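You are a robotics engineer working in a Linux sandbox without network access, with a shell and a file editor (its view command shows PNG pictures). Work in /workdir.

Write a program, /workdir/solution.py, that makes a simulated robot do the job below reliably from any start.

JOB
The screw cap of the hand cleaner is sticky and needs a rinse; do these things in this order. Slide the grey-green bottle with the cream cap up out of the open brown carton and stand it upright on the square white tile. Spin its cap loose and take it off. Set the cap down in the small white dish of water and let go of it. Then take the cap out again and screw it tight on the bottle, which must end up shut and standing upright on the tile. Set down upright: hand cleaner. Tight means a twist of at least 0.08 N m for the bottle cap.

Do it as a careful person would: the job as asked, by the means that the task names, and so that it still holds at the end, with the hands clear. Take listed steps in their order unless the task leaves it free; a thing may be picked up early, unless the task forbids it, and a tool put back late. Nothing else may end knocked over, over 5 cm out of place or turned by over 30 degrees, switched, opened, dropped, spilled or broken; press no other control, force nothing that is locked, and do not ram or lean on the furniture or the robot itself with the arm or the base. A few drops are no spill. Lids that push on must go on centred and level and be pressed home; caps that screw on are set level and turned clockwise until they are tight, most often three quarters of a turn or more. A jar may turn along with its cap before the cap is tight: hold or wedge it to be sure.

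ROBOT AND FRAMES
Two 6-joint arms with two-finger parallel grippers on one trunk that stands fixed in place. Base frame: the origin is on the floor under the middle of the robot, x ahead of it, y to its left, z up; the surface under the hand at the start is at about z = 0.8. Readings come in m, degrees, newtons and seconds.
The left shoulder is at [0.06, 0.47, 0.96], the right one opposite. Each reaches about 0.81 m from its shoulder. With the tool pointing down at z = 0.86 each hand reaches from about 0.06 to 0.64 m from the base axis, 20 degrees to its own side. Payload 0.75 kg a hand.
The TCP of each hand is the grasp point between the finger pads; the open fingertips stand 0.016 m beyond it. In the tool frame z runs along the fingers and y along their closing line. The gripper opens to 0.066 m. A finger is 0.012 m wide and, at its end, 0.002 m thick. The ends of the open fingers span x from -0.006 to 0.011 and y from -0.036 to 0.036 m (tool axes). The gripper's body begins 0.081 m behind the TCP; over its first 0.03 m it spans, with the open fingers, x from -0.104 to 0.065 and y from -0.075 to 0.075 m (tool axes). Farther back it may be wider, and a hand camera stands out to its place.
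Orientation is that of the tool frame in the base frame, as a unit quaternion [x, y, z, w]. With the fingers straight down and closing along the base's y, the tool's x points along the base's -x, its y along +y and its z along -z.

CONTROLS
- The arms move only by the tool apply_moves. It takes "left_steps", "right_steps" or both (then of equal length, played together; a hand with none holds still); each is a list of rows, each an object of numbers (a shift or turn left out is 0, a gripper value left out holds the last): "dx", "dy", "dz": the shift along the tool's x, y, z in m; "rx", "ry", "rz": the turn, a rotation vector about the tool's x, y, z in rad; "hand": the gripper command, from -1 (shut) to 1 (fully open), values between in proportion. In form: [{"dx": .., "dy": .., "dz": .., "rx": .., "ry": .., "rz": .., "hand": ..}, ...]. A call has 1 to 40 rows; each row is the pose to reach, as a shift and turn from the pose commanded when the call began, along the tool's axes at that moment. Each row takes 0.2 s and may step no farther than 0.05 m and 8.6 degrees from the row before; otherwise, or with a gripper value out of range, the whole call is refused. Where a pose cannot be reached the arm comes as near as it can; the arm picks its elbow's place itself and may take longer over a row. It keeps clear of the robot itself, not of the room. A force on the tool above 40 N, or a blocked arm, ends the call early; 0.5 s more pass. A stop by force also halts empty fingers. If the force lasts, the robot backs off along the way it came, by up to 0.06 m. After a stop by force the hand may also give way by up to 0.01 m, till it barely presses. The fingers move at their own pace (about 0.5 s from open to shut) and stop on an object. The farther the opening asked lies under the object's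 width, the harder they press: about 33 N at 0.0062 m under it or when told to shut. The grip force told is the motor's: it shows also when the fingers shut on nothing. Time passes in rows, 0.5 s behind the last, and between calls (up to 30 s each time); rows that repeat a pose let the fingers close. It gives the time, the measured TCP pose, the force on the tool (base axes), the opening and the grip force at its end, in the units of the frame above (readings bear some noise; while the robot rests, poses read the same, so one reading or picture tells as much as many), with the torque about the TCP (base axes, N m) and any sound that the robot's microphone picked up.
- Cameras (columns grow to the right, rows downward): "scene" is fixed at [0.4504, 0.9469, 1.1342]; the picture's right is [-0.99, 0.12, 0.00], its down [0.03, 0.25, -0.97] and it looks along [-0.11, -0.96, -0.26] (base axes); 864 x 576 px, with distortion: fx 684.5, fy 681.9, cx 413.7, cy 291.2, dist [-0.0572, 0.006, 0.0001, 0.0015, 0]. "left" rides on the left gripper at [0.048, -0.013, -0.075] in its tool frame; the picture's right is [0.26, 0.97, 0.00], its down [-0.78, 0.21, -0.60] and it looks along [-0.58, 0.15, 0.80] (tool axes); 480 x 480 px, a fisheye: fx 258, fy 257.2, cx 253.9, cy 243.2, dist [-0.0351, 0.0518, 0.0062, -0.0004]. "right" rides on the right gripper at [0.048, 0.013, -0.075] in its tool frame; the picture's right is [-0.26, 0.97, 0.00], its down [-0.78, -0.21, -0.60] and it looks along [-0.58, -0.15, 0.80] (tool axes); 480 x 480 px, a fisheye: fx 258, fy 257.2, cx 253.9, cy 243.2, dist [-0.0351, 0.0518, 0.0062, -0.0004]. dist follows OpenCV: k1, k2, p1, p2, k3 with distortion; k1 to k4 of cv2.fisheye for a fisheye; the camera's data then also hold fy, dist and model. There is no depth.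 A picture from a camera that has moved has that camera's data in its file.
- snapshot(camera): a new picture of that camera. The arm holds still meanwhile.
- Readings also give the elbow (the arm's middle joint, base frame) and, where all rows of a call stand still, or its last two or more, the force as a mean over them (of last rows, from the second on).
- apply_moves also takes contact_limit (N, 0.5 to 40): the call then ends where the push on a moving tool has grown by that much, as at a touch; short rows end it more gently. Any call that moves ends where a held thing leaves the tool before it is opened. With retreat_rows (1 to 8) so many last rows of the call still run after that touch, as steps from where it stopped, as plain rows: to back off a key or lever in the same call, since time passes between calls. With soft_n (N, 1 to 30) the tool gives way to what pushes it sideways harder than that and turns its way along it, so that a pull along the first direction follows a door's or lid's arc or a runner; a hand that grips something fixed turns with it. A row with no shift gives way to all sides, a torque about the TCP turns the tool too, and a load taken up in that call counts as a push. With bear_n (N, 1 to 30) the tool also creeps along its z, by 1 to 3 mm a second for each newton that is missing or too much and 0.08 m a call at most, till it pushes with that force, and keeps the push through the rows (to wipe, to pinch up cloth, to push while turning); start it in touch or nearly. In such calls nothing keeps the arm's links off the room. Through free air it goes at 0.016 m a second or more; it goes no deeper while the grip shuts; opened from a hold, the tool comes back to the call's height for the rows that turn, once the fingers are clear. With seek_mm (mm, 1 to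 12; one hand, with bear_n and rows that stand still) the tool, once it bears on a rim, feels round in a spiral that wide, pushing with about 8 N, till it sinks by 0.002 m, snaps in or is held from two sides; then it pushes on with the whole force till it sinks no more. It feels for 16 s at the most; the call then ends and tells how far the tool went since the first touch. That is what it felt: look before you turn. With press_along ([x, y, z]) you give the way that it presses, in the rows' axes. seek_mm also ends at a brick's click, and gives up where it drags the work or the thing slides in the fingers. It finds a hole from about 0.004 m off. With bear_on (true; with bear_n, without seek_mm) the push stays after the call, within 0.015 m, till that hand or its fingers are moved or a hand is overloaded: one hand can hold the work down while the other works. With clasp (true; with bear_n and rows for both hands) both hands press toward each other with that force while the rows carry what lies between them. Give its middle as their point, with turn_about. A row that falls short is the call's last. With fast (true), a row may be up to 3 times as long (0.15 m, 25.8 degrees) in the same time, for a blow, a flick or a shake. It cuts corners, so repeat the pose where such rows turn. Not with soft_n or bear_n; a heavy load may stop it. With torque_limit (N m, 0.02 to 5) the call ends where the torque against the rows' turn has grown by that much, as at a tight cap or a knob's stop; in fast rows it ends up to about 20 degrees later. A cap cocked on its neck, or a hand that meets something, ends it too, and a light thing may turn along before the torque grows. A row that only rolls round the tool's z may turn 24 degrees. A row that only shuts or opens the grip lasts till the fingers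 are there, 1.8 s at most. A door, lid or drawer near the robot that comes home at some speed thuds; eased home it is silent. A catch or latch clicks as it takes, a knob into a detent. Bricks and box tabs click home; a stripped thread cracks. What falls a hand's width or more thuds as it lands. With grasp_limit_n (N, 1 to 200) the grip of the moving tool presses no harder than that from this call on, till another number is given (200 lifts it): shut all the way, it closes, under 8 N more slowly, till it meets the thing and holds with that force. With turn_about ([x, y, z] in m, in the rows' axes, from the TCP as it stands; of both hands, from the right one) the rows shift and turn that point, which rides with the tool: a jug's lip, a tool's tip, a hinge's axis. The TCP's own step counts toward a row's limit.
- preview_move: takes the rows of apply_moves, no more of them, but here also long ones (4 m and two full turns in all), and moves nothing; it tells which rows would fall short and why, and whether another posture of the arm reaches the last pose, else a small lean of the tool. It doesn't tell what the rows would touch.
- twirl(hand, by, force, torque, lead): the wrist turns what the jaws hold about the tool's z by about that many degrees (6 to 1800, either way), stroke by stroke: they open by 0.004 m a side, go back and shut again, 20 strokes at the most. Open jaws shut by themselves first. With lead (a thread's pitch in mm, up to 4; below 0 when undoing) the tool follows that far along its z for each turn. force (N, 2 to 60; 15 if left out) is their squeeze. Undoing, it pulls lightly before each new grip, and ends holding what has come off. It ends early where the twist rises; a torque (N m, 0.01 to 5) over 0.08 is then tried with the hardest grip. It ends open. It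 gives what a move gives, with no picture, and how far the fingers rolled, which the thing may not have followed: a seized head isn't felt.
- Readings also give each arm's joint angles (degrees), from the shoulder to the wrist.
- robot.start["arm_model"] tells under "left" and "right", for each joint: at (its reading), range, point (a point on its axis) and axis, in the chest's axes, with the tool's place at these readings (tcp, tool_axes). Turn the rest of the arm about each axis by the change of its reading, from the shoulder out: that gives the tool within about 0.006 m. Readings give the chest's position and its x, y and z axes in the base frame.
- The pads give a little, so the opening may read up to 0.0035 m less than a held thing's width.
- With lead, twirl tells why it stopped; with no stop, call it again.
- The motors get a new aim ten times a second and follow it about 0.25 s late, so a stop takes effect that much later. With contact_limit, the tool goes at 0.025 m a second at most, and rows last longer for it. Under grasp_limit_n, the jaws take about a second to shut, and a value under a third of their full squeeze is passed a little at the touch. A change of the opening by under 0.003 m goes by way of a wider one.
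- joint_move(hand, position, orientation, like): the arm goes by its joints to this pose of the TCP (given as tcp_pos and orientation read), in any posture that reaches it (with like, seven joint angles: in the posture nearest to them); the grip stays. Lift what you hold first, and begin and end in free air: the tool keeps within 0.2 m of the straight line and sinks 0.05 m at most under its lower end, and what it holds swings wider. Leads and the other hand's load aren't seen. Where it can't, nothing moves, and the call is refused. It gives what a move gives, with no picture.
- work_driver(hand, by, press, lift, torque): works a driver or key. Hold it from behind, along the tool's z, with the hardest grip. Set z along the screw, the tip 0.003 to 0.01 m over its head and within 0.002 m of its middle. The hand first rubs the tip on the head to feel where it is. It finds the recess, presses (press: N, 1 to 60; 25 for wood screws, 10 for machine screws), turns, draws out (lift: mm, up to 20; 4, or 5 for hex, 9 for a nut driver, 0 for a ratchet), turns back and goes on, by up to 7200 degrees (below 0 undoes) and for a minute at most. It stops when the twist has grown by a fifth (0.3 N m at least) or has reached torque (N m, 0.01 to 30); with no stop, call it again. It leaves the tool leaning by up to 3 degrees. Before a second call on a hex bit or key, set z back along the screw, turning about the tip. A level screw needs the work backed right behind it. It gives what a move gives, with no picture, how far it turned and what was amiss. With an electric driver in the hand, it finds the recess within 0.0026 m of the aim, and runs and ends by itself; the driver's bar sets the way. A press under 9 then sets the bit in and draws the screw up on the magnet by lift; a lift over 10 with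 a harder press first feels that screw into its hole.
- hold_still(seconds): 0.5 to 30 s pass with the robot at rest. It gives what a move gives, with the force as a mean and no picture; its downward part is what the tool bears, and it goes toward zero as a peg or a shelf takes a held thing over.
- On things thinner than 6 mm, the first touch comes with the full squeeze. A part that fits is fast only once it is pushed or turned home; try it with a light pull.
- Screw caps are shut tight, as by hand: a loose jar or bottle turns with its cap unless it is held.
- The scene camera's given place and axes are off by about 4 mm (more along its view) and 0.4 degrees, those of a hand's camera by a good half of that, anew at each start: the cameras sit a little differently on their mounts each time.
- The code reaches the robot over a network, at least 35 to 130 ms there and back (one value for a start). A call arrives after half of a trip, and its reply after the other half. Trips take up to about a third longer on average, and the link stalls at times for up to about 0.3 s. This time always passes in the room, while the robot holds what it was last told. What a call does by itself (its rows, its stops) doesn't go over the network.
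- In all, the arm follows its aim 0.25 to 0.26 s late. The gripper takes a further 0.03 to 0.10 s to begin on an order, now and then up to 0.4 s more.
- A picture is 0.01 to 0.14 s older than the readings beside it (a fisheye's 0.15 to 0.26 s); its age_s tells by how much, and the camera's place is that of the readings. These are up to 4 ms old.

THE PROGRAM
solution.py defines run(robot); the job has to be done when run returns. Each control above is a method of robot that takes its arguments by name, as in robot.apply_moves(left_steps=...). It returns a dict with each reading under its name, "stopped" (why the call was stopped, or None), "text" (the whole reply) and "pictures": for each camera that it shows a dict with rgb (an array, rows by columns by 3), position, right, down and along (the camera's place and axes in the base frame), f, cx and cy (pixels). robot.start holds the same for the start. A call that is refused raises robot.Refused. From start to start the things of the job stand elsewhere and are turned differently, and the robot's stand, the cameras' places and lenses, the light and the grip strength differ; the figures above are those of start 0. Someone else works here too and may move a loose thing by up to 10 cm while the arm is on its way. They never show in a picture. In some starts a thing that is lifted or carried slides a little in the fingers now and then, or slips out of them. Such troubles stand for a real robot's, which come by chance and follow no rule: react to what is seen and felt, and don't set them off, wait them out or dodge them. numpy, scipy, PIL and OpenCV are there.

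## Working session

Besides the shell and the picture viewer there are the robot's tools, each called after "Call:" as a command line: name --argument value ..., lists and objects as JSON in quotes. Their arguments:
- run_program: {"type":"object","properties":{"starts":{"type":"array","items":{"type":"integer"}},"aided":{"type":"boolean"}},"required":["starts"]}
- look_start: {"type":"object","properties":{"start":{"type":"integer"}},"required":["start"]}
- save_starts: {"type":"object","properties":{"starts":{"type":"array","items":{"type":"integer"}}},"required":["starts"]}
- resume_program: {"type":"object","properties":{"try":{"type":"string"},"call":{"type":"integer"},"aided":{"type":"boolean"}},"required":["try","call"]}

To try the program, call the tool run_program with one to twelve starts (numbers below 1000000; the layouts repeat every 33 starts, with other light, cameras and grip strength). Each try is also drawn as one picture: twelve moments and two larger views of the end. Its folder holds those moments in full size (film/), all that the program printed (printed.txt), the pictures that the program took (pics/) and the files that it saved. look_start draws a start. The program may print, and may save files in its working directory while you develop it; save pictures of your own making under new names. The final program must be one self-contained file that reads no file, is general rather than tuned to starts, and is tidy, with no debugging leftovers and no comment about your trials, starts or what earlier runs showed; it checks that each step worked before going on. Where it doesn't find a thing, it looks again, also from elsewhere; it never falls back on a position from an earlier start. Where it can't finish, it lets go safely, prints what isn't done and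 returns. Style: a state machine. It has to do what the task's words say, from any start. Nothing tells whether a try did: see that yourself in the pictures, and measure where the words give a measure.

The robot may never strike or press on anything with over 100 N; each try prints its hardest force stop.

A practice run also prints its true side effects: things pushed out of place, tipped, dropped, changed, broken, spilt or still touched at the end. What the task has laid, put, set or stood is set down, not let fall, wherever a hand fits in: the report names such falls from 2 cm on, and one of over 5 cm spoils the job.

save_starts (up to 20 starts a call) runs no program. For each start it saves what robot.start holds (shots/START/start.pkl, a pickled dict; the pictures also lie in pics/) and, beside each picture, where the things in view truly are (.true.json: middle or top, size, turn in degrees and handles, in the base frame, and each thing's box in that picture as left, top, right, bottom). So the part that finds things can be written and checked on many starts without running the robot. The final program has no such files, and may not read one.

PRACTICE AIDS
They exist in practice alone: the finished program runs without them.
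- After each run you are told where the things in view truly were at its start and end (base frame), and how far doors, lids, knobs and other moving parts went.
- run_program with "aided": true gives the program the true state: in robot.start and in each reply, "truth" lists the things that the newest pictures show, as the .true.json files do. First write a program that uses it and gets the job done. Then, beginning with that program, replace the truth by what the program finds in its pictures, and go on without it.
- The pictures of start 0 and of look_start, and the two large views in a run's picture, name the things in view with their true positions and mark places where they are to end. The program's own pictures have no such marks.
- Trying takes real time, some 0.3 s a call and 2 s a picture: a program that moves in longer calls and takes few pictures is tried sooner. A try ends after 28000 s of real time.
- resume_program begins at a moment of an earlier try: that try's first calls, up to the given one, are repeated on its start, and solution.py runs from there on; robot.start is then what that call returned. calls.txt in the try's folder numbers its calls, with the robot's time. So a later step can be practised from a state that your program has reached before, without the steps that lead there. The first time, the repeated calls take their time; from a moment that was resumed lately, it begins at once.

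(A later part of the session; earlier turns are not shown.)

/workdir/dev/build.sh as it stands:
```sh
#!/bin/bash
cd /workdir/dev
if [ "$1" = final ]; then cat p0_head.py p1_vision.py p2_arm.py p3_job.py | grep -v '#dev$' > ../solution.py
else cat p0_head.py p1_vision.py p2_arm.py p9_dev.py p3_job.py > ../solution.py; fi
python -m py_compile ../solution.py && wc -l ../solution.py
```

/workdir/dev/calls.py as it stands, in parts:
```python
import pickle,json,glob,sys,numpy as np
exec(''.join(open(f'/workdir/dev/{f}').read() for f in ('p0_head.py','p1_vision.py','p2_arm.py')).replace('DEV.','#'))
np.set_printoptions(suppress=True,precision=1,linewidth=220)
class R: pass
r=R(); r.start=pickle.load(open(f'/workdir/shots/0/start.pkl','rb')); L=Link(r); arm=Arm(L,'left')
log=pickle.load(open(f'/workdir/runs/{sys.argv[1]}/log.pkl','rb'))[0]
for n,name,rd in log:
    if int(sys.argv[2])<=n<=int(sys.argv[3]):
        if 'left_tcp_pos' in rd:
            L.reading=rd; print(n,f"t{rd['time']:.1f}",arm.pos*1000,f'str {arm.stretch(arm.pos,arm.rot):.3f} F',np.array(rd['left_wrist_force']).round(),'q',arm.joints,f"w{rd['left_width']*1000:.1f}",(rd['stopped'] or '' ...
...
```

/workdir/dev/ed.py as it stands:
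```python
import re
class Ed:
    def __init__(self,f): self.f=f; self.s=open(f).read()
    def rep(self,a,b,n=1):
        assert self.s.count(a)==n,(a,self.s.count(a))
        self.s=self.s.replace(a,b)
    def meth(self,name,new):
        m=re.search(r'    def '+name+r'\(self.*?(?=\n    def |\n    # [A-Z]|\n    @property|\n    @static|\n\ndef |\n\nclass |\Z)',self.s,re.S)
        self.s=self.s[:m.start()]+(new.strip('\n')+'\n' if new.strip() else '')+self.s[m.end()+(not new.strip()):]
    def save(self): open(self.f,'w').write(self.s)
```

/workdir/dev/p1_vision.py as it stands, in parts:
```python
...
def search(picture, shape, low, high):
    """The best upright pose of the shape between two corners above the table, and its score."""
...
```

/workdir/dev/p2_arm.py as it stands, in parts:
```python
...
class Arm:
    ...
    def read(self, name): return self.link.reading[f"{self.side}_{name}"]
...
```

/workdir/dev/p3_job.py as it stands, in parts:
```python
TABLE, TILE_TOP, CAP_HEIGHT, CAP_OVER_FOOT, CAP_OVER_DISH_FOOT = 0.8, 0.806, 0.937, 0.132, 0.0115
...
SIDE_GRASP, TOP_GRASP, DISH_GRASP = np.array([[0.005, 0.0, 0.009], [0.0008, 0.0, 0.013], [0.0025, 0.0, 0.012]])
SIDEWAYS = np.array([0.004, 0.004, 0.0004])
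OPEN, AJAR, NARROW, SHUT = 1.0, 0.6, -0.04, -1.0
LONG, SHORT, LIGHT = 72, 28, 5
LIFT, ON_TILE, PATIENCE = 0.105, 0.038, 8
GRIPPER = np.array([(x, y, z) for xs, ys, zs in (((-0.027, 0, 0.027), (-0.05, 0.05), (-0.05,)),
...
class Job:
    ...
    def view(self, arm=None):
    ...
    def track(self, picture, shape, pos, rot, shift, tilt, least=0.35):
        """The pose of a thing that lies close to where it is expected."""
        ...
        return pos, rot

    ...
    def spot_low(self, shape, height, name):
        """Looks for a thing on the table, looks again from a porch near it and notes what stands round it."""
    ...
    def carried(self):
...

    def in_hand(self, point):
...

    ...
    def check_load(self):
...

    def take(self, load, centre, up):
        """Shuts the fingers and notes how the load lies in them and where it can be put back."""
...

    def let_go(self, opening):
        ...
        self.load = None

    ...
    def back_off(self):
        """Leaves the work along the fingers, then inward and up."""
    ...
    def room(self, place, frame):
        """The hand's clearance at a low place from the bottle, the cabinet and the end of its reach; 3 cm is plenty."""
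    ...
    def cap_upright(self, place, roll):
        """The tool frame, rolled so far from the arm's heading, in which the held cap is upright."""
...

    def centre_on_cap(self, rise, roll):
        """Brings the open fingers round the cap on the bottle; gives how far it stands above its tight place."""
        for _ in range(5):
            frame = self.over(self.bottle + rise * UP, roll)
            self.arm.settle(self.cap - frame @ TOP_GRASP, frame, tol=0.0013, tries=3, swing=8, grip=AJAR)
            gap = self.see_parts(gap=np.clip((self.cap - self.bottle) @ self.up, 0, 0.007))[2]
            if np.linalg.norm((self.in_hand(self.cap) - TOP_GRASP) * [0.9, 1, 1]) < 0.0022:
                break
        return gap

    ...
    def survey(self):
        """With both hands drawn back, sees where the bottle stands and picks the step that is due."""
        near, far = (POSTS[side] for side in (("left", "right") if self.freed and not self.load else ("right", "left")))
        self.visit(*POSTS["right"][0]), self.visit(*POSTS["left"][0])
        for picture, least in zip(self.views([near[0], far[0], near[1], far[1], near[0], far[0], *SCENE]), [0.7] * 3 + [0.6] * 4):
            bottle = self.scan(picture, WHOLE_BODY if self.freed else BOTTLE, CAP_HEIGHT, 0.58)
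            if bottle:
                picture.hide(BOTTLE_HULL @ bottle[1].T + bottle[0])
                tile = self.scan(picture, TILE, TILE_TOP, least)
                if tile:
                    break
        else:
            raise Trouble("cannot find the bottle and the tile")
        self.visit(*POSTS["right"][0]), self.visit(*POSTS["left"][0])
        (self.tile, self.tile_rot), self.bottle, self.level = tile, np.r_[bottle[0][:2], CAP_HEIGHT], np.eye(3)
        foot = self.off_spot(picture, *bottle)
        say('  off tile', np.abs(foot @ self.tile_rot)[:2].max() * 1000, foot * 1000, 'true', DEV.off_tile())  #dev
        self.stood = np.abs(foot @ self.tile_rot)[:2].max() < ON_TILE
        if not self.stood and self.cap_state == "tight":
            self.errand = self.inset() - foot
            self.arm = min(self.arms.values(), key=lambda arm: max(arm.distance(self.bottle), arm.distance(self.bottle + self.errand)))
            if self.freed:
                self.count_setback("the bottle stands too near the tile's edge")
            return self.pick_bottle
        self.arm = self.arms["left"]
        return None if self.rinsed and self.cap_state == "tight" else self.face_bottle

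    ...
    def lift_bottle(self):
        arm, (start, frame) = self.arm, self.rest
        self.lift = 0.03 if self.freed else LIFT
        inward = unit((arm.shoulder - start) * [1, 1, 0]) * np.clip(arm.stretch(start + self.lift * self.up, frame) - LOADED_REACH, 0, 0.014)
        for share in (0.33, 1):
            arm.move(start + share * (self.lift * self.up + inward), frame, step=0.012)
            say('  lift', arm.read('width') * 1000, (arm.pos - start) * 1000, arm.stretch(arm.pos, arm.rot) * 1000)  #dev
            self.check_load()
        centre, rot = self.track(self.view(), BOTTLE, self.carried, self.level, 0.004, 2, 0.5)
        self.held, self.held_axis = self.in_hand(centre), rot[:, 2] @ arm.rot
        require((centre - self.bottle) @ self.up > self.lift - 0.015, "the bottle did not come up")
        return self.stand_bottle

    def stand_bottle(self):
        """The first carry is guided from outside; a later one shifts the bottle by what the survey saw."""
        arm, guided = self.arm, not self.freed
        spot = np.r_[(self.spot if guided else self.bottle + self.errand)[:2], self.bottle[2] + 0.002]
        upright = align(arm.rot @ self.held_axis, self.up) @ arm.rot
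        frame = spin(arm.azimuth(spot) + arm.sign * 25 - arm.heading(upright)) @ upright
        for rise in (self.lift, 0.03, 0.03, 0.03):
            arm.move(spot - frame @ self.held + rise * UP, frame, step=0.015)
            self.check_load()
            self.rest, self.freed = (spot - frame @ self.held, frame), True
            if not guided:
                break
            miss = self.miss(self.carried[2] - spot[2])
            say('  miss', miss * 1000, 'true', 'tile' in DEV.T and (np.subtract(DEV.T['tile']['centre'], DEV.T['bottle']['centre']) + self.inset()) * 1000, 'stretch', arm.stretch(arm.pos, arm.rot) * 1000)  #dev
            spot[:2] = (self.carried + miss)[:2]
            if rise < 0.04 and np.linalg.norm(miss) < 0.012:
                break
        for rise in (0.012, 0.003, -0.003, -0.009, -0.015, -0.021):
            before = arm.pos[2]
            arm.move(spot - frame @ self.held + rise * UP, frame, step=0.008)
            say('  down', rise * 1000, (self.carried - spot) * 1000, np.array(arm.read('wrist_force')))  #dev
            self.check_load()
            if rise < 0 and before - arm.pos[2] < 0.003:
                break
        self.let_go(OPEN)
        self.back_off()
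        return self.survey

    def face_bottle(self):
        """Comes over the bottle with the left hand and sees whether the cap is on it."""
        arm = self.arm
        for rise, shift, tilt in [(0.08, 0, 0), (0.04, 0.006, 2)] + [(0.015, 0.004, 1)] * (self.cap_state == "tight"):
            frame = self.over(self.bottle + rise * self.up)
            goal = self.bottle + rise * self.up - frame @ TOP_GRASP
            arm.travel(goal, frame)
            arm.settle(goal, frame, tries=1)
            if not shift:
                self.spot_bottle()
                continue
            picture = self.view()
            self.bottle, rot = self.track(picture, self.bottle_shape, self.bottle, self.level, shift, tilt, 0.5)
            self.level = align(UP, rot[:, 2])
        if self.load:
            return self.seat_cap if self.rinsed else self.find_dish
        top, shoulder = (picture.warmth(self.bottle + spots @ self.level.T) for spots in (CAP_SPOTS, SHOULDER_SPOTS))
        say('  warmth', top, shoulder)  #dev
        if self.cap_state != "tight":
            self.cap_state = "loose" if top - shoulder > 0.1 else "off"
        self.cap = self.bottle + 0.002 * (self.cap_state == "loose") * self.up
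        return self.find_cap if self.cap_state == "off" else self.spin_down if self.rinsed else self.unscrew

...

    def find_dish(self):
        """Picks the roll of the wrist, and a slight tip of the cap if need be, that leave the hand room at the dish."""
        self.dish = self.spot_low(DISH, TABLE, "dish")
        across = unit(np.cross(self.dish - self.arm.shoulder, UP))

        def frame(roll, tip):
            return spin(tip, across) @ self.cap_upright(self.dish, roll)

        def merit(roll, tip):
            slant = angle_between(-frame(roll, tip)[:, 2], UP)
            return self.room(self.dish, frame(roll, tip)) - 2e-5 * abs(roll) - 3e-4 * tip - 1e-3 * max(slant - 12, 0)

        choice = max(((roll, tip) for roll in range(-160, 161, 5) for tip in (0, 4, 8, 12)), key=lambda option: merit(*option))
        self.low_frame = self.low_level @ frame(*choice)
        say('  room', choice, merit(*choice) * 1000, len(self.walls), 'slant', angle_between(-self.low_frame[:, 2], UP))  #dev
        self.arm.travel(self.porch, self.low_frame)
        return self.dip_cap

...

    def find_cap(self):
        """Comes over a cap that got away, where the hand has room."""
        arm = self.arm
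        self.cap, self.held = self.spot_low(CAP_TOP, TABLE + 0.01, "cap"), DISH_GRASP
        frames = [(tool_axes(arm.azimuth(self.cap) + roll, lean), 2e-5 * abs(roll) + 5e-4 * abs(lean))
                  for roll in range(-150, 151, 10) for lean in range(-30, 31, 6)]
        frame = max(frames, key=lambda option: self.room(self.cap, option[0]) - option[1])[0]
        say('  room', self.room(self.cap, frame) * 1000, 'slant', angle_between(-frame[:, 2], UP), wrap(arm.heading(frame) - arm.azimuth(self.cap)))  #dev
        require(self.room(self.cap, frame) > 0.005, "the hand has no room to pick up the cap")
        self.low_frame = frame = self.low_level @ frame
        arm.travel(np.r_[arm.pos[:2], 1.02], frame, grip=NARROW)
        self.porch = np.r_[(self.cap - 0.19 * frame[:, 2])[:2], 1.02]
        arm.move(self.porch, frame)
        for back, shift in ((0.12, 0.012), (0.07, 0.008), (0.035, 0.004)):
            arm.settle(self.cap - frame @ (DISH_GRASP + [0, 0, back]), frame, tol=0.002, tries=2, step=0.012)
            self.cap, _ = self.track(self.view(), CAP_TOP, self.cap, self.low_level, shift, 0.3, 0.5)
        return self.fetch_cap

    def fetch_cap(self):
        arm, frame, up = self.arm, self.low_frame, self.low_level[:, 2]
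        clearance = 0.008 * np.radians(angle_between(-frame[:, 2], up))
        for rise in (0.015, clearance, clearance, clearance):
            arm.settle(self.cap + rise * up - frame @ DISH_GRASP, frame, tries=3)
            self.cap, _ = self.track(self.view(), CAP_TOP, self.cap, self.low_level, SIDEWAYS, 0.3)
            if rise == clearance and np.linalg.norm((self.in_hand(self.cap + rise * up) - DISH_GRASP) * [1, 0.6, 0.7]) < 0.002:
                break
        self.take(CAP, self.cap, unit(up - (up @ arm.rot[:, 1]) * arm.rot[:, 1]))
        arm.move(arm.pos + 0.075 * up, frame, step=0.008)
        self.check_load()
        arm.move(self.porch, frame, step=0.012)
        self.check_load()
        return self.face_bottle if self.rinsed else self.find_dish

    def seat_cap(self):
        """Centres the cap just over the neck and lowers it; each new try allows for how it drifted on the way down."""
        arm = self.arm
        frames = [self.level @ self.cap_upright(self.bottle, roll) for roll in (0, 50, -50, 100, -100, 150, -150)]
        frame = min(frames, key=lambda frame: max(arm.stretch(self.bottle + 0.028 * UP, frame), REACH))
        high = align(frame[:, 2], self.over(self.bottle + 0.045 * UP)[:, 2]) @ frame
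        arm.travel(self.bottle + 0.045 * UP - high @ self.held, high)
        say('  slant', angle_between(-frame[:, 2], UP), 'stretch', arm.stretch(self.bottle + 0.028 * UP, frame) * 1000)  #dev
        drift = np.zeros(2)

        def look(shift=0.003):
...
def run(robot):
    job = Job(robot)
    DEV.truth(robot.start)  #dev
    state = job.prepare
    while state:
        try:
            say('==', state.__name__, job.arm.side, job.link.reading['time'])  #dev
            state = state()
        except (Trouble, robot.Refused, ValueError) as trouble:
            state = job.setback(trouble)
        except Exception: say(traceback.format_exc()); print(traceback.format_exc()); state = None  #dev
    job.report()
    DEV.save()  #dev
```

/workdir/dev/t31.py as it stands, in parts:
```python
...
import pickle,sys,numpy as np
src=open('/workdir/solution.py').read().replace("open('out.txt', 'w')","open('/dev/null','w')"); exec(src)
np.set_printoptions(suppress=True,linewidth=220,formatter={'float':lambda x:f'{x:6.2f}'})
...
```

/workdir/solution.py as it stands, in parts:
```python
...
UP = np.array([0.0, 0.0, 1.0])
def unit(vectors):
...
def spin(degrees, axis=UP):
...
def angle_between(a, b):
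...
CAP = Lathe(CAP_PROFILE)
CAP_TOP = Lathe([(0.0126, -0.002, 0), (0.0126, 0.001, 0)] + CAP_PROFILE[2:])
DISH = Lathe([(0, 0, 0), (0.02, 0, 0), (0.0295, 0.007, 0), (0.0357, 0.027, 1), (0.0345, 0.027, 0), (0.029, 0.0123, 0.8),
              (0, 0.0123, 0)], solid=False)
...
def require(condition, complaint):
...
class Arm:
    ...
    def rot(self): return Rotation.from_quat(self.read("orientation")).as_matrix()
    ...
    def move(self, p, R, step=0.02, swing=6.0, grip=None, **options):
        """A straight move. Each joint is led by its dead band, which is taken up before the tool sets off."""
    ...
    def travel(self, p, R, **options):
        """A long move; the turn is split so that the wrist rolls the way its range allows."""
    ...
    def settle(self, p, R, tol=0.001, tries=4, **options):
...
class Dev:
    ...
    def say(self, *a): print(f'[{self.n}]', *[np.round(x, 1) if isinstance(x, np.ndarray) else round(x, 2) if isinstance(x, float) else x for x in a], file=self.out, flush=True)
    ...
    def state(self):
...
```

View /workdir/runs/029_start5002/film.png

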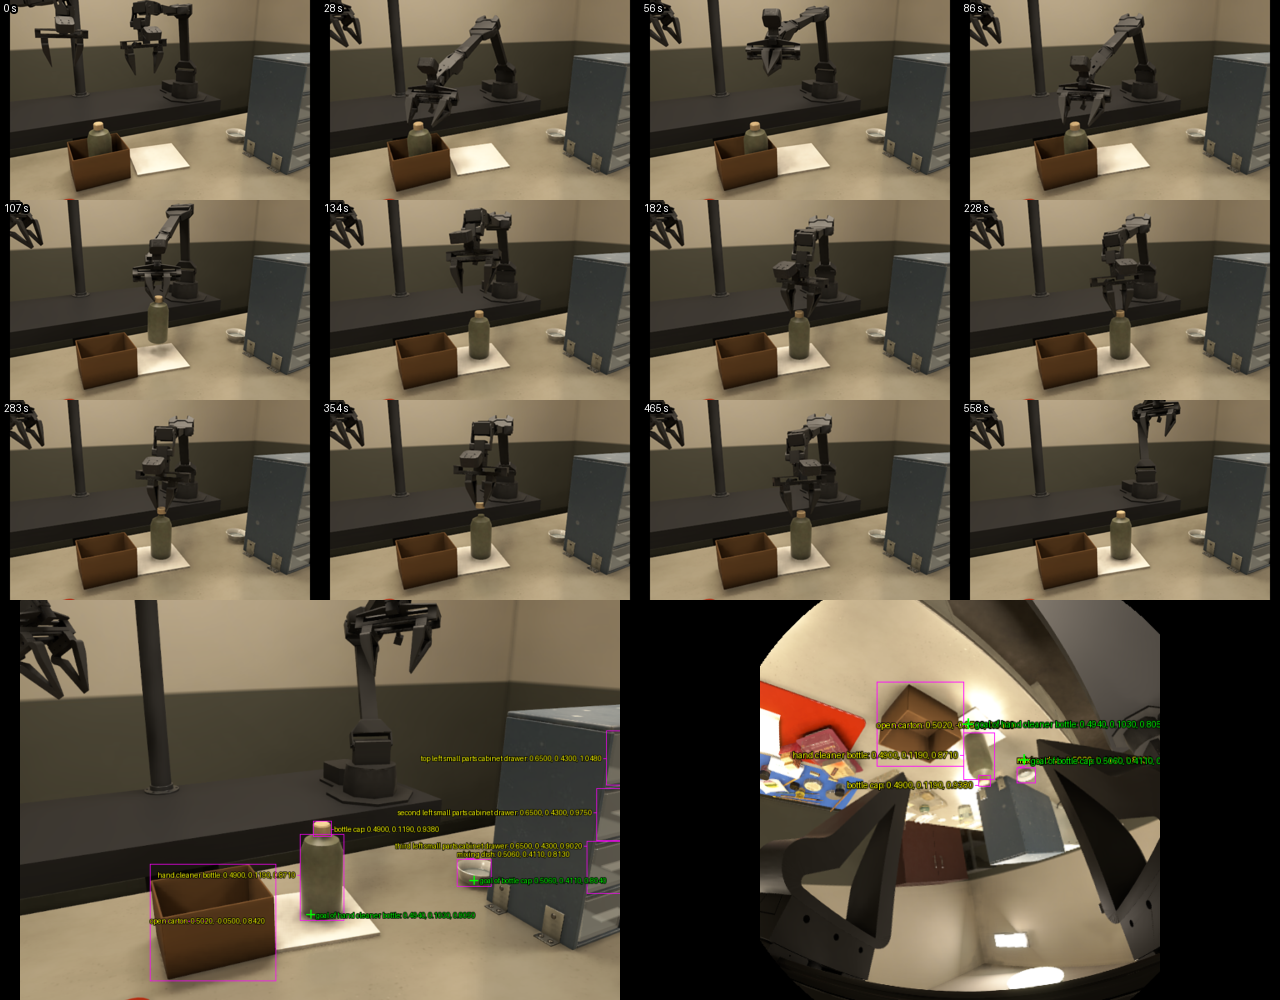

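```bash
cd /workdir/dev && python calls.py 029_start14 143 158 cap dish | cut -c1-230; sed -n '/== find_cap/,/== face_bottle/p' /workdir/runs/029_start14/out.txt | cut -c1-200; python rv.py 029_start14 143 147 151 156; grep -h ' miss ' /workdir/runs/02[5789]*/out.txt | awk '{print}' | head -0; python - <<'E'
import glob,re,numpy as np
v=[]
for f in glob.glob('/workdir/runs/02[5789]*/out.txt'):
    m=re.search(r'miss \[(.*?)\]',open(f).read())
    if m: v.append(np.array(m[1].split(),float)[:2])
v=np.array(v); print(len(v), np.sort(np.linalg.norm(v,axis=1)).round(), np.sort(v[:,1]).round())
E
```

```text
143 snap left {'cap': [542, 329, 821, 11], 'dish': [539, 329, 813, 0]}
144 t259.1 [539.9 331.6 823.8] str 0.467 F [ 2. -2.  9.] q [ 15.2  32.3  90.2   3.3  47.  -98.2] w24.0 
145 t261.3 [540.1 331.5 823.8] str 0.468 F [-0. -0.  1.] q [ 15.2  32.4  90.2   3.3  47.  -98.3] w31.8 
146 t264.0 [537.3 331.2 858.7] str 0.473 F [ -1.   1. -10.] q [ 15.2  28.9  88.6   3.2  52.6 -98. ] w32.0 
147 snap left {'cap': [542, 332, 811, 0], 'dish': [539, 330, 813, 0]}
148 t266.0 [542.8 330.8 837.6] str 0.472 F [ 4. -1.  6.] q [ 15.2  31.5  88.7   2.9  49.4 -97.4] w32.0 
149 t267.4 [543.1 330.8 837.1] str 0.472 F [ 8. -2. 10.] q [ 15.2  31.5  88.8   2.9  49.1 -97.8] w31.8 
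150 t268.8 [542.1 331.4 836.9] str 0.472 F [-2.  1.  7.] q [ 15.1  31.4  88.9   3.3  49.3 -98.7] w31.6 
151 snap left {'cap': [542, 332, 812, 4], 'dish': [539, 330, 813, 0]}
152 t270.4 [546.5 329.1 837. ] str 0.472 F [ 2.  1. 22.] q [ 15.2  31.5  88.9   3.3  47.8 -98.5] w32.5 
153 t271.8 [546.6 329.1 836.7] str 0.469 F [ 7.  1. 35.] q [ 15.2  31.2  89.7   3.4  46.6 -98.1] w31.6 
154 t273.2 [546.1 329.3 837.3] str 0.470 F [ 7. -2.  4.] q [ 15.1  31.2  89.5   3.7  47.1 -98.7] w31.6 stopped in row 4 (left hand): the force on the tool passed i
155 snap scene {'cap': [546, 330, 812, 4], 'dish': [543, 328, 813, 0]}
156 snap left {'cap': [546, 330, 812, 4], 'dish': [543, 328, 813, 0]}
157 t274.7 [546.1 329.3 837.4] str 0.469 F [ 6. -2.  2.] q [ 15.1  31.2  89.6   3.8  47.  -98.8] w31.8 
158 t276.9 [537.4 333.7 873.3] str 0.469 F [ 5. -1. -8.] q [ 14.9  26.6  89.7   3.3  52.1 -98.5] w32.0 
[167] == find_cap left 296.1
[169]   scan CAP_TOP 0.9 [559 341 803] tilt [ 1.6 -3.3] hand [-84.  111.1 341.8] B[502 160 871] y105 t0 C[546 330 811] y168 t0
[171]   scan CAP_TOP 0.91 [554 332 794] tilt [-0.7 -2.4] hand [ 20.6 -12.9 223.9] B[502 160 871] y105 t0 C[546 330 811] y168 t0
[171]   room 27.46 slant 30.0 -130.0
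[177]   see CAP_TOP 0.94 [553 333 810] tilt [2.1 0.8] hand [  9.7  -0.4 115.9] B[502 160 871] y105 t0 C[546 330 811] y168 t0
[180]   see CAP_TOP 0.94 [552 331 811] tilt [2.1 0.8] hand [ 2.3  0.4 77.7] B[502 160 871] y105 t0 C[546 330 811] y168 t0
[182]   see CAP_TOP 0.93 [551 330 812] tilt [2.1 0.8] hand [ 2.6  1.4 45.3] B[502 160 871] y105 t0 C[546 330 811] y168 t0
[182] == fetch_cap left 323.9
[184]   see CAP_TOP 0.8 [551 330 812] tilt [2.1 0.8] hand [-4.8 -0.4 23.3] B[502 160 871] y105 t0 C[546 330 811] y168 t0
[188]   see CAP_TOP 0.81 [550 326 812] tilt [2.1 0.8] hand [-1.7  1.7 15. ] B[502 160 871] y105 t0 C[546 327 814] y168 t7
[192]   see CAP_TOP 0.77 [549 325 812] tilt [2.1 0.8] hand [-1.2  1.9 14.7] B[502 160 871] y105 t0 C[545 326 815] y168 t9
[196]   !!MOVED dish [0.541, 0.325, 0.816] [0.54, 0.319, 0.816]
[196]   see CAP_TOP 0.79 [549 319 812] tilt [2.1 0.8] hand [-0.8  1.3 15.1] B[502 160 871] y105 t0 C[544 320 815] y168 t10
[199] == face_bottle left 347.9
38 [ 3.  4.  7.  7.  8. 10. 11. 12. 12. 13. 13. 13. 13. 14. 14. 15. 15. 16.
 16. 18. 19. 20. 21. 23. 24. 24. 24. 25. 25. 26. 28. 28. 29. 29. 34. 39.
 40. 41.] [-40. -34. -29. -22. -14. -13. -13. -13. -12. -12. -10.  -8.  -8.  -4.
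  -3.  -3.   0.   1.   2.   4.   5.   7.   7.   8.   8.  10.  11.  11.
  12.  12.  13.  14.  14.  15.  15.  24.  28.  28.]
```

View /workdir/v/a.jpg

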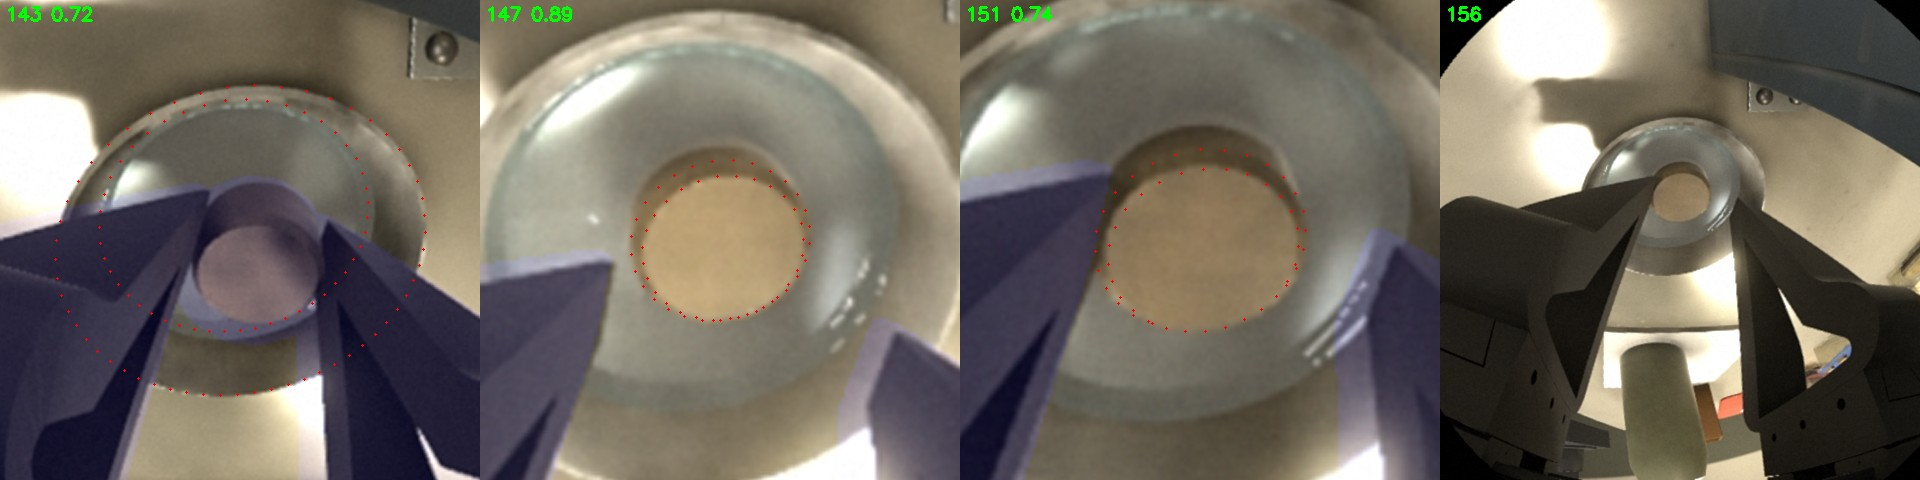

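```bash
cd /workdir/dev && cp p3_job.py old_p3_job_v5.py && python - <<'E'
from ed import Ed
e=Ed('p3_job.py')
e.meth('fetch_cap','''    def fetch_cap(self):
        """Centres the fingers over the cap before they sink round it."""
        arm, frame, up = self.arm, self.low_frame, self.low_level[:, 2]
        clearance = 0.008 * np.radians(angle_between(-frame[:, 2], up))

        def hover(rise, tries):
            arm.settle(self.cap + rise * up - frame @ DISH_GRASP, frame, tries=tries)
            self.cap, _ = self.track(self.view(), CAP_TOP, self.cap, self.low_level, SIDEWAYS, 0.3)
            return self.in_hand(self.cap + rise * up) - DISH_GRASP

        for _ in range(4):
            if abs(hover(0.022, 3)[1]) < 0.0013:
                break
        for tries in (1, 2, 2, 2):
            error = hover(clearance, tries)
            require(error[2] < 0.009, "a finger stands on the cap")
            if np.linalg.norm(error * [1, 0.6, 0.7]) < 0.002:
                break
        self.take(CAP, self.cap, unit(up - (up @ arm.rot[:, 1]) * arm.rot[:, 1]))
        arm.move(arm.pos + 0.075 * up, frame, step=0.008)
        self.check_load()
        arm.move(self.porch, frame, step=0.012)
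        self.check_load()
        return self.face_bottle if self.rinsed else self.find_dish
''')
e.meth('find_cap','''    def find_cap(self):
        """Comes over a cap that got away."""
        arm = self.arm
        self.cap = self.spot_low(CAP_TOP, TABLE + 0.01, "cap")
        self.held, self.held_axis = DISH_GRASP, -UP
        require(self.choose_low_frame(self.cap) > 0.002, "the hand has no room to pick up the cap")
        arm.travel(self.porch, self.low_frame, grip=NARROW)
        for rise, shift in ((0.09, 0.012), (0.045, 0.006)):
            arm.settle(self.cap + rise * UP - self.low_frame @ DISH_GRASP, self.low_frame, tol=0.002, tries=2, step=0.012)
            self.cap, _ = self.track(self.view(), CAP_TOP, self.cap, self.low_level, shift, 0.3, 0.5)
        return self.fetch_cap
''')
e.meth('find_dish','''    def find_dish(self):
        self.dish = self.spot_low(DISH, TABLE, "dish")
        self.choose_low_frame(self.dish)
        self.arm.travel(self.porch, self.low_frame)
        return self.dip_cap
''')
e.rep('''    def centre_on_cap(self, rise, roll):''','''    def choose_low_frame(self, place):
        """Picks the roll of the wrist, and a slight tip of the cap if need be, that leave the hand room; gives that room."""
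        across = unit(np.cross(place - self.arm.shoulder, UP))

        def frame(roll, tip):
            return spin(tip, across) @ self.cap_upright(place, roll)

        def merit(roll, tip):
            slant = angle_between(-frame(roll, tip)[:, 2], UP)
            return self.room(place, frame(roll, tip)) - 2e-5 * abs(roll) - 3e-4 * tip - 1e-3 * max(slant - 12, 0)

        choice = max(((roll, tip) for roll in range(-160, 161, 5) for tip in (0, 4, 8, 12)), key=lambda option: merit(*option))
        self.low_frame = self.low_level @ frame(*choice)
        say('  room', choice, merit(*choice) * 1000, len(self.walls), 'slant', angle_between(-self.low_frame[:, 2], UP))  #dev
        return self.room(place, frame(*choice))

    def centre_on_cap(self, rise, roll):''')
e.rep('''        for rise in (self.lift, 0.03, 0.03, 0.03):
            arm.move(spot - frame @ self.held + rise * UP, frame, step=0.015)
            self.check_load()
            self.rest, self.freed = (spot - frame @ self.held, frame), True
            if not guided:
                break
            miss = self.miss(self.carried[2] - spot[2])
''','''        arm.move(spot - frame @ self.held + self.lift * UP, frame, step=0.015)
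        self.check_load()
        self.rest, self.freed = (spot - frame @ self.held, frame), True
        for _ in range(3 * guided):
            arm.move(spot - frame @ self.held + HOVER * UP, frame, step=0.015)
            self.check_load()
            miss = self.miss(self.carried[2] - spot[2])
''')
e.rep("if rise < 0.04 and np.linalg.norm(miss) < 0.012:","if np.linalg.norm(miss) < 0.012:")
e.rep("LIFT, ON_TILE, PATIENCE = 0.105, 0.038, 8","LIFT, HOVER, ON_TILE, PATIENCE = 0.105, 0.03, 0.038, 8")
e.rep("self.lift = 0.03 if self.freed else LIFT","self.lift, self.stood = HOVER if self.freed else LIFT, False")
e.rep('''                break
        self.let_go(OPEN)
        self.back_off()
        return self.survey

    def face_bottle''','''                break
        self.let_go(OPEN)
        self.stood = True
        self.back_off()
        return self.survey

    def face_bottle''')
e.rep("self.stood = np.abs(foot @ self.tile_rot)[:2].max() < ON_TILE","self.stood &= np.abs(foot @ self.tile_rot)[:2].max() < ON_TILE")
e.save()
E
./build.sh; python - <<'E'
s=open('/workdir/solution.py').read()
s=s.replace("            state = state()\n","            state = state()\n            if state == job.face_bottle: state = None\n")
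open('/workdir/solution.py','w').write(s)
E
```

```text
1120 ../solution.py
```

Call:
run_program --starts '[40101,40102,40103,40104,40105,40106,40107,40108,40109,40110,40111,40112]' --aided true

```text
start 40101: the program ran to its end; ended at 102 s after 55 calls; force stops 0; side effects: none; picture: runs/030_start40101/film.png
truly, at the start (base frame, m): hand cleaner bottle middle [0.495, -0.062, 0.869], turned 66.0 degrees; baking tile top [0.534, 0.125, 0.805], turned -142.0 degrees; bottle cap middle [0.495, -0.062, 0.936], turned 66.0 degrees; mixing dish top [0.445, 0.316, 0.804], turned -102.0 degrees; mixing dish middle [0.445, 0.316, 0.813], turned -102.0 degrees; baking tile middle [0.534, 0.125, 0.803], turned -142.0 degrees; open carton middle [0.5, -0.07, 0.842], turned 90.0 degrees
truly, at the end (base frame, m): hand cleaner bottle middle [0.502, 0.137, 0.871], turned 95.0 degrees; baking tile top [0.534, 0.125, 0.805], turned -142.0 degrees; bottle cap middle [0.502, 0.137, 0.938], turned 95.0 degrees; mixing dish top [0.445, 0.316, 0.804], turned -102.0 degrees; mixing dish middle [0.445, 0.316, 0.813], turned -102.0 degrees; open carton middle [0.5, -0.07, 0.842], turned 90.0 degrees
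Setback: the arm was stopped.
Not done: rinsing the cap.

start 40102: the program ran to its end; ended at 69 s after 39 calls; force stops 0; side effects: none; picture: runs/030_start40102/film.png
truly, at the start (base frame, m): hand cleaner bottle middle [0.495, -0.062, 0.869], turned 66.0 degrees; baking tile top [0.424, 0.121, 0.805], turned -22.0 degrees; bottle cap middle [0.495, -0.062, 0.936], turned 66.0 degrees; mixing dish top [0.422, 0.394, 0.804], turned 100.0 degrees; baking tile middle [0.424, 0.121, 0.803], turned -22.0 degrees; open carton middle [0.5, -0.07, 0.842], turned 90.0 degrees; mixing dish middle [0.422, 0.394, 0.813], turned 100.0 degrees
truly, at the end (base frame, m): hand cleaner bottle middle [0.423, 0.126, 0.871], turned 70.0 degrees; baking tile top [0.424, 0.121, 0.805], turned -22.0 degrees; bottle cap middle [0.423, 0.126, 0.938], turned 70.0 degrees; mixing dish top [0.422, 0.394, 0.804], turned 100.0 degrees; mixing dish middle [0.422, 0.394, 0.813], turned 100.0 degrees; open carton middle [0.5, -0.07, 0.842], turned 90.0 degrees; baking tile middle [0.424, 0.121, 0.803], turned -22.0 degrees
Not done: rinsing the cap.

start 40103: the program ran to its end; ended at 68 s after 36 calls; force stops 0; side effects: none; picture: runs/030_start40103/film.png
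truly, at the start (base frame, m): hand cleaner bottle middle [0.495, -0.062, 0.869], turned 66.0 degrees; baking tile top [0.516, 0.119, 0.805], turned -112.0 degrees; bottle cap middle [0.495, -0.062, 0.936], turned 66.0 degrees; mixing dish top [0.531, 0.298, 0.804], turned 104.0 degrees; baking tile middle [0.516, 0.119, 0.803], turned -112.0 degrees; mixing dish middle [0.531, 0.298, 0.813], turned 104.0 degrees; second left small parts cabinet drawer middle [0.65, 0.43, 0.975], slid to 0.0 (shut 0.0, open 0.125); open carton middle [0.5, -0.07, 0.842], turned 90.0 degrees; third left small parts cabinet drawer middle [0.65, 0.43, 0.902], slid to 0.0 (shut 0.0, open 0.125); bottom left small parts cabinet drawer middle [0.65, 0.43, 0.829], slid to 0.0 (shut 0.0, open 0.125)
truly, at the end (base frame, m): hand cleaner bottle middle [0.499, 0.14, 0.871], turned 94.0 degrees; baking tile top [0.516, 0.119, 0.805], turned -112.0 degrees; bottle cap middle [0.499, 0.14, 0.938], turned 94.0 degrees; mixing dish top [0.531, 0.298, 0.804], turned 104.0 degrees; second left small parts cabinet drawer middle [0.65, 0.43, 0.975], slid to 0.0 (shut 0.0, open 0.125); mixing dish middle [0.531, 0.298, 0.813], turned 104.0 degrees; open carton middle [0.5, -0.07, 0.842], turned 90.0 degrees; third left small parts cabinet drawer middle [0.65, 0.43, 0.902], slid to 0.0 (shut 0.0, open 0.125)
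truly, parts that move: second left small parts cabinet drawer slides from 0 (shut) to 125 (open) mm: 0 at the start, 0 to 0 on the way, 0 at the end; third left small parts cabinet drawer slides from 0 (shut) to 125 (open) mm: 0 at the start, 0 to 0 on the way, 0 at the end; bottom left small parts cabinet drawer slides from 0 (shut) to 125 (open) mm: 0 at the start, 0 to 0 on the way, 0 at the end
Not done: rinsing the cap.

start 40104: the program ran to its end; ended at 71 s after 38 calls; force stops 0; side effects: none; picture: runs/030_start40104/film.png
truly, at the start (base frame, m): hand cleaner bottle middle [0.495, -0.062, 0.869], turned 66.0 degrees; baking tile top [0.41, 0.145, 0.805], turned 89.0 degrees; bottle cap middle [0.495, -0.062, 0.936], turned 66.0 degrees; mixing dish top [0.405, 0.319, 0.804], turned -160.0 degrees; open carton middle [0.5, -0.07, 0.842], turned 90.0 degrees; baking tile middle [0.41, 0.145, 0.803], turned 89.0 degrees; mixing dish middle [0.405, 0.319, 0.813], turned -160.0 degrees; clay mould pack middle [0.724, -0.192, 0.824], turned -43.0 degrees
truly, at the end (base frame, m): hand cleaner bottle middle [0.407, 0.129, 0.871], turned 83.0 degrees; baking tile top [0.41, 0.145, 0.805], turned 89.0 degrees; bottle cap middle [0.407, 0.129, 0.938], turned 83.0 degrees; mixing dish top [0.405, 0.319, 0.804], turned -160.0 degrees; mixing dish middle [0.405, 0.319, 0.813], turned -160.0 degrees; baking tile middle [0.41, 0.145, 0.803], turned 89.0 degrees; open carton middle [0.5, -0.07, 0.842], turned 90.0 degrees
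Not done: rinsing the cap.

start 40105: the program ran to its end; ended at 62 s after 33 calls; force stops 0; side effects: none; picture: runs/030_start40105/film.png
truly, at the start (base frame, m): hand cleaner bottle middle [0.545, -0.062, 0.869], turned 66.0 degrees; baking tile top [0.593, 0.14, 0.805], turned 111.0 degrees; bottle cap middle [0.545, -0.062, 0.936], turned 66.0 degrees; mixing dish top [0.571, 0.351, 0.804], turned 167.0 degrees; open carton middle [0.55, -0.07, 0.842], turned 90.0 degrees; baking tile middle [0.593, 0.14, 0.803], turned 111.0 degrees
truly, at the end (base frame, m): hand cleaner bottle middle [0.555, 0.149, 0.871], turned 92.0 degrees; baking tile top [0.593, 0.14, 0.805], turned 111.0 degrees; bottle cap middle [0.555, 0.149, 0.938], turned 92.0 degrees; mixing dish top [0.571, 0.351, 0.804], turned 167.0 degrees; top left small parts cabinet drawer middle [0.7, 0.43, 1.048], slid to 0.0 (shut 0.0, open 0.125); mixing dish middle [0.571, 0.351, 0.813], turned 167.0 degrees; second left small parts cabinet drawer middle [0.7, 0.43, 0.975], slid to 0.0 (shut 0.0, open 0.125); marbled clay charm middle [0.699, 0.43, 0.96], turned 180.0 degrees; top second small parts cabinet drawer middle [0.7, 0.527, 1.048], slid to 0.0 (shut 0.0, open 0.125); open carton middle [0.55, -0.07, 0.842], turned 90.0 degrees; second second small parts cabinet drawer middle [0.7, 0.527, 0.975], slid to 0.0 (shut 0.0, open 0.125)
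truly, parts that move: top left small parts cabinet drawer slides from 0 (shut) to 125 (open) mm: 0 at the start, 0 to 0 on the way, 0 at the end; second left small parts cabinet drawer slides from 0 (shut) to 125 (open) mm: 0 at the start, 0 to 0 on the way, 0 at the end; top second small parts cabinet drawer slides from 0 (shut) to 125 (open) mm: 0 at the start, 0 to 0 on the way, 0 at the end; second second small parts cabinet drawer slides from 0 (shut) to 125 (open) mm: 0 at the start, 0 to 0 on the way, 0 at the end; third left small parts cabinet drawer slides from 0 (shut) to 125 (open) mm: 0 at the start, 0 to 0 on the way, 0 at the end; bottom left small parts cabinet drawer slides from 0 (shut) to 125 (open) mm: 0 at the start, 0 to 0 on the way, 0 at the end
Not done: rinsing the cap.

start 40106: the program ran to its end; ended at 71 s after 39 calls; force stops 0; side effects: none; picture: runs/030_start40106/film.png
truly, at the start (base frame, m): hand cleaner bottle middle [0.495, -0.012, 0.869], turned 66.0 degrees; baking tile top [0.527, 0.173, 0.805], turned -97.0 degrees; bottle cap middle [0.495, -0.012, 0.936], turned 66.0 degrees; mixing dish top [0.417, 0.392, 0.804], turned 74.0 degrees; open carton middle [0.5, -0.02, 0.842], turned 90.0 degrees; mixing dish middle [0.417, 0.392, 0.813], turned 74.0 degrees; baking tile middle [0.527, 0.173, 0.803], turned -97.0 degrees; clay mould pack middle [0.724, -0.142, 0.824], turned -43.0 degrees; melamine board middle [0.692, -0.263, 0.802], turned 89.0 degrees
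truly, at the end (base frame, m): hand cleaner bottle middle [0.508, 0.184, 0.871], turned 100.0 degrees; baking tile top [0.527, 0.173, 0.805], turned -97.0 degrees; bottle cap middle [0.508, 0.184, 0.938], turned 100.0 degrees; mixing dish top [0.417, 0.392, 0.804], turned 74.0 degrees; mixing dish middle [0.417, 0.392, 0.813], turned 74.0 degrees; open carton middle [0.5, -0.02, 0.842], turned 90.0 degrees; baking tile middle [0.527, 0.173, 0.803], turned -97.0 degrees
Not done: rinsing the cap.

start 40107: the program ran to its end; ended at 61 s after 33 calls; force stops 0; side effects: none; picture: runs/030_start40107/film.png
truly, at the start (base frame, m): hand cleaner bottle middle [0.495, -0.112, 0.869], turned 66.0 degrees; baking tile top [0.418, 0.074, 0.805], turned 168.0 degrees; bottle cap middle [0.495, -0.112, 0.936], turned 66.0 degrees; mixing dish top [0.439, 0.288, 0.804], turned 79.0 degrees; open carton middle [0.5, -0.12, 0.842], turned 90.0 degrees; baking tile middle [0.418, 0.074, 0.803], turned 168.0 degrees; mixing dish middle [0.439, 0.288, 0.813], turned 79.0 degrees
truly, at the end (base frame, m): hand cleaner bottle middle [0.398, 0.101, 0.871], turned 75.0 degrees; baking tile top [0.418, 0.074, 0.805], turned 168.0 degrees; bottle cap middle [0.398, 0.101, 0.938], turned 75.0 degrees; mixing dish top [0.439, 0.288, 0.804], turned 79.0 degrees; mixing dish middle [0.439, 0.288, 0.813], turned 79.0 degrees; open carton middle [0.5, -0.12, 0.842], turned 90.0 degrees; baking tile middle [0.418, 0.074, 0.803], turned 168.0 degrees
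Not done: rinsing the cap.

start 40108: the program ran to its end; ended at 63 s after 34 calls; force stops 0; side effects: none; picture: runs/030_start40108/film.png
truly, at the start (base frame, m): hand cleaner bottle middle [0.545, -0.112, 0.869], turned 66.0 degrees; baking tile top [0.512, 0.056, 0.805], turned -87.0 degrees; bottle cap middle [0.545, -0.112, 0.936], turned 66.0 degrees; mixing dish top [0.408, 0.232, 0.804], turned 19.0 degrees; mixing dish middle [0.408, 0.232, 0.813], turned 19.0 degrees; baking tile middle [0.512, 0.056, 0.803], turned -87.0 degrees; open carton middle [0.55, -0.12, 0.842], turned 90.0 degrees
truly, at the end (base frame, m): hand cleaner bottle middle [0.484, 0.083, 0.871], turned 72.0 degrees; baking tile top [0.512, 0.056, 0.805], turned -87.0 degrees; bottle cap middle [0.484, 0.083, 0.938], turned 72.0 degrees; mixing dish top [0.408, 0.232, 0.804], turned 19.0 degrees; mixing dish middle [0.408, 0.232, 0.813], turned 19.0 degrees; open carton middle [0.55, -0.12, 0.842], turned 90.0 degrees
Not done: rinsing the cap.

start 40109: the program ran to its end; ended at 68 s after 38 calls; force stops 0; side effects: none; picture: runs/030_start40109/film.png
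truly, at the start (base frame, m): hand cleaner bottle middle [0.495, -0.062, 0.869], turned 66.0 degrees; baking tile top [0.519, 0.12, 0.805], turned -111.0 degrees; bottle cap middle [0.495, -0.062, 0.936], turned 66.0 degrees; mixing dish top [0.539, 0.329, 0.804], turned 118.0 degrees; open carton middle [0.5, -0.07, 0.842], turned 90.0 degrees; baking tile middle [0.519, 0.12, 0.803], turned -111.0 degrees
truly, at the end (base frame, m): hand cleaner bottle middle [0.506, 0.147, 0.871], turned 94.0 degrees; baking tile top [0.519, 0.12, 0.805], turned -111.0 degrees; bottle cap middle [0.506, 0.147, 0.938], turned 94.0 degrees; mixing dish top [0.539, 0.329, 0.804], turned 118.0 degrees; top left small parts cabinet drawer middle [0.65, 0.43, 1.048], slid to 0.0 (shut 0.0, open 0.125); second left small parts cabinet drawer middle [0.65, 0.43, 0.975], slid to 0.0 (shut 0.0, open 0.125); mixing dish middle [0.539, 0.329, 0.813], turned 118.0 degrees; open carton middle [0.5, -0.07, 0.842], turned 90.0 degrees; third left small parts cabinet drawer middle [0.65, 0.43, 0.902], slid to 0.0 (shut 0.0, open 0.125)
truly, parts that move: top left small parts cabinet drawer slides from 0 (shut) to 125 (open) mm: 0 at the start, 0 to 0 on the way, 0 at the end; second left small parts cabinet drawer slides from 0 (shut) to 125 (open) mm: 0 at the start, 0 to 0 on the way, 0 at the end; third left small parts cabinet drawer slides from 0 (shut) to 125 (open) mm: 0 at the start, 0 to 0 on the way, 0 at the end; bottom left small parts cabinet drawer slides from 0 (shut) to 125 (open) mm: 0 at the start, 0 to 0 on the way, 0 at the end; bottom second small parts cabinet drawer slides from 0 (shut) to 125 (open) mm: 0 at the start, 0 to 0 on the way, 0 at the end
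Not done: rinsing the cap.

start 40110: the program ran to its end; ended at 68 s after 36 calls; force stops 0; side effects: none; picture: runs/030_start40110/film.png
truly, at the start (base frame, m): hand cleaner bottle middle [0.495, -0.062, 0.869], turned 66.0 degrees; baking tile top [0.484, 0.129, 0.805], turned 86.0 degrees; bottle cap middle [0.495, -0.062, 0.936], turned 66.0 degrees; mixing dish top [0.404, 0.281, 0.804], turned 8.0 degrees; baking tile middle [0.484, 0.129, 0.803], turned 86.0 degrees; mixing dish middle [0.404, 0.281, 0.813], turned 8.0 degrees; open carton middle [0.5, -0.07, 0.842], turned 90.0 degrees; top left small parts cabinet drawer middle [0.65, 0.43, 1.048], slid to 0.0 (shut 0.0, open 0.125); second left small parts cabinet drawer middle [0.65, 0.43, 0.975], slid to 0.0 (shut 0.0, open 0.125); marbled clay charm middle [0.649, 0.43, 0.96], turned 180.0 degrees
truly, at the end (base frame, m): hand cleaner bottle middle [0.475, 0.143, 0.871], turned 90.0 degrees; baking tile top [0.484, 0.129, 0.805], turned 86.0 degrees; bottle cap middle [0.475, 0.143, 0.938], turned 90.0 degrees; mixing dish top [0.404, 0.281, 0.804], turned 8.0 degrees; top left small parts cabinet drawer middle [0.65, 0.43, 1.048], slid to 0.0 (shut 0.0, open 0.125); mixing dish middle [0.404, 0.281, 0.813], turned 8.0 degrees; second left small parts cabinet drawer middle [0.65, 0.43, 0.975], slid to 0.0 (shut 0.0, open 0.125); marbled clay charm middle [0.649, 0.43, 0.96], turned 180.0 degrees; open carton middle [0.5, -0.07, 0.842], turned 90.0 degrees; baking tile middle [0.484, 0.129, 0.803], turned 86.0 degrees
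truly, parts that move: top left small parts cabinet drawer slides from 0 (shut) to 125 (open) mm: 0 at the start, 0 to 0 on the way, 0 at the end; second left small parts cabinet drawer slides from 0 (shut) to 125 (open) mm: 0 at the start, 0 to 0 on the way, 0 at the end
Not done: rinsing the cap.

start 40111: the program ran to its end; ended at 74 s after 40 calls; force stops 0; side effects: none; picture: runs/030_start40111/film.png
truly, at the start (base frame, m): hand cleaner bottle middle [0.495, -0.062, 0.869], turned 66.0 degrees; baking tile top [0.54, 0.121, 0.805], turned 117.0 degrees; bottle cap middle [0.495, -0.062, 0.936], turned 66.0 degrees; mixing dish top [0.531, 0.298, 0.804], turned 162.0 degrees; open carton middle [0.5, -0.07, 0.842], turned 90.0 degrees; baking tile middle [0.54, 0.121, 0.803], turned 117.0 degrees; mixing dish middle [0.531, 0.298, 0.813], turned 162.0 degrees; top left small parts cabinet drawer middle [0.65, 0.43, 1.048], slid to 0.0 (shut 0.0, open 0.125); second left small parts cabinet drawer middle [0.65, 0.43, 0.975], slid to 0.0 (shut 0.0, open 0.125); marbled clay charm middle [0.649, 0.43, 0.96], turned 180.0 degrees
truly, at the end (base frame, m): hand cleaner bottle middle [0.504, 0.131, 0.871], turned 92.0 degrees; baking tile top [0.54, 0.121, 0.805], turned 117.0 degrees; bottle cap middle [0.504, 0.131, 0.938], turned 92.0 degrees; mixing dish top [0.531, 0.298, 0.804], turned 162.0 degrees; top left small parts cabinet drawer middle [0.65, 0.43, 1.048], slid to 0.0 (shut 0.0, open 0.125); second left small parts cabinet drawer middle [0.65, 0.43, 0.975], slid to 0.0 (shut 0.0, open 0.125); marbled clay charm middle [0.649, 0.43, 0.96], turned 180.0 degrees; mixing dish middle [0.531, 0.298, 0.813],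 turned 162.0 degrees; open carton middle [0.5, -0.07, 0.842], turned 90.0 degrees; third left small parts cabinet drawer middle [0.65, 0.43, 0.902], slid to 0.0 (shut 0.0, open 0.125); marbled clay charm middle [0.649, 0.43, 0.887], turned 140.0 degrees
truly, parts that move: top left small parts cabinet drawer slides from 0 (shut) to 125 (open) mm: 0 at the start, 0 to 0 on the way, 0 at the end; second left small parts cabinet drawer slides from 0 (shut) to 125 (open) mm: 0 at the start, 0 to 0 on the way, 0 at the end; third left small parts cabinet drawer slides from 0 (shut) to 125 (open) mm: 0 at the start, 0 to 0 on the way, 0 at the end; bottom left small parts cabinet drawer slides from 0 (shut) to 125 (open) mm: 0 at the start, 0 to 0 on the way, 0 at the end
Not done: rinsing the cap.

start 40112: the program ran to its end; ended at 62 s after 34 calls; force stops 0; side effects: none; picture: runs/030_start40112/film.png
truly, at the start (base frame, m): hand cleaner bottle middle [0.495, -0.062, 0.869], turned 66.0 degrees; baking tile top [0.367, 0.13, 0.805], turned -16.0 degrees; bottle cap middle [0.495, -0.062, 0.936], turned 66.0 degrees; mixing dish top [0.476, 0.313, 0.804], turned 122.0 degrees; baking tile middle [0.367, 0.13, 0.803], turned -16.0 degrees; open carton middle [0.5, -0.07, 0.842], turned 90.0 degrees; mixing dish middle [0.476, 0.313, 0.813], turned 122.0 degrees; top left small parts cabinet drawer middle [0.65, 0.43, 1.048], slid to 0.0 (shut 0.0, open 0.125); second left small parts cabinet drawer middle [0.65, 0.43, 0.975], slid to 0.0 (shut 0.0, open 0.125); marbled clay charm middle [0.649, 0.43, 0.96], turned 180.0 degrees
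truly, at the end (base frame, m): hand cleaner bottle middle [0.366, 0.135, 0.871], turned 76.0 degrees; baking tile top [0.367, 0.13, 0.805], turned -15.0 degrees; bottle cap middle [0.366, 0.135, 0.938], turned 76.0 degrees; mixing dish top [0.476, 0.313, 0.804], turned 122.0 degrees; top left small parts cabinet drawer middle [0.65, 0.43, 1.048], slid to 0.0 (shut 0.0, open 0.125); mixing dish middle [0.476, 0.313, 0.813], turned 122.0 degrees; second left small parts cabinet drawer middle [0.65, 0.43, 0.975], slid to 0.0 (shut 0.0, open 0.125); marbled clay charm middle [0.649, 0.43, 0.96], turned 180.0 degrees; baking tile middle [0.367, 0.13, 0.803], turned -15.0 degrees; open carton middle [0.5, -0.07, 0.842], turned 90.0 degrees
truly, parts that move: top left small parts cabinet drawer slides from 0 (shut) to 125 (open) mm: 0 at the start, 0 to 0 on the way, 0 at the end; second left small parts cabinet drawer slides from 0 (shut) to 125 (open) mm: 0 at the start, 0 to 0 on the way, 0 at the end
Not done: rinsing the cap.
```

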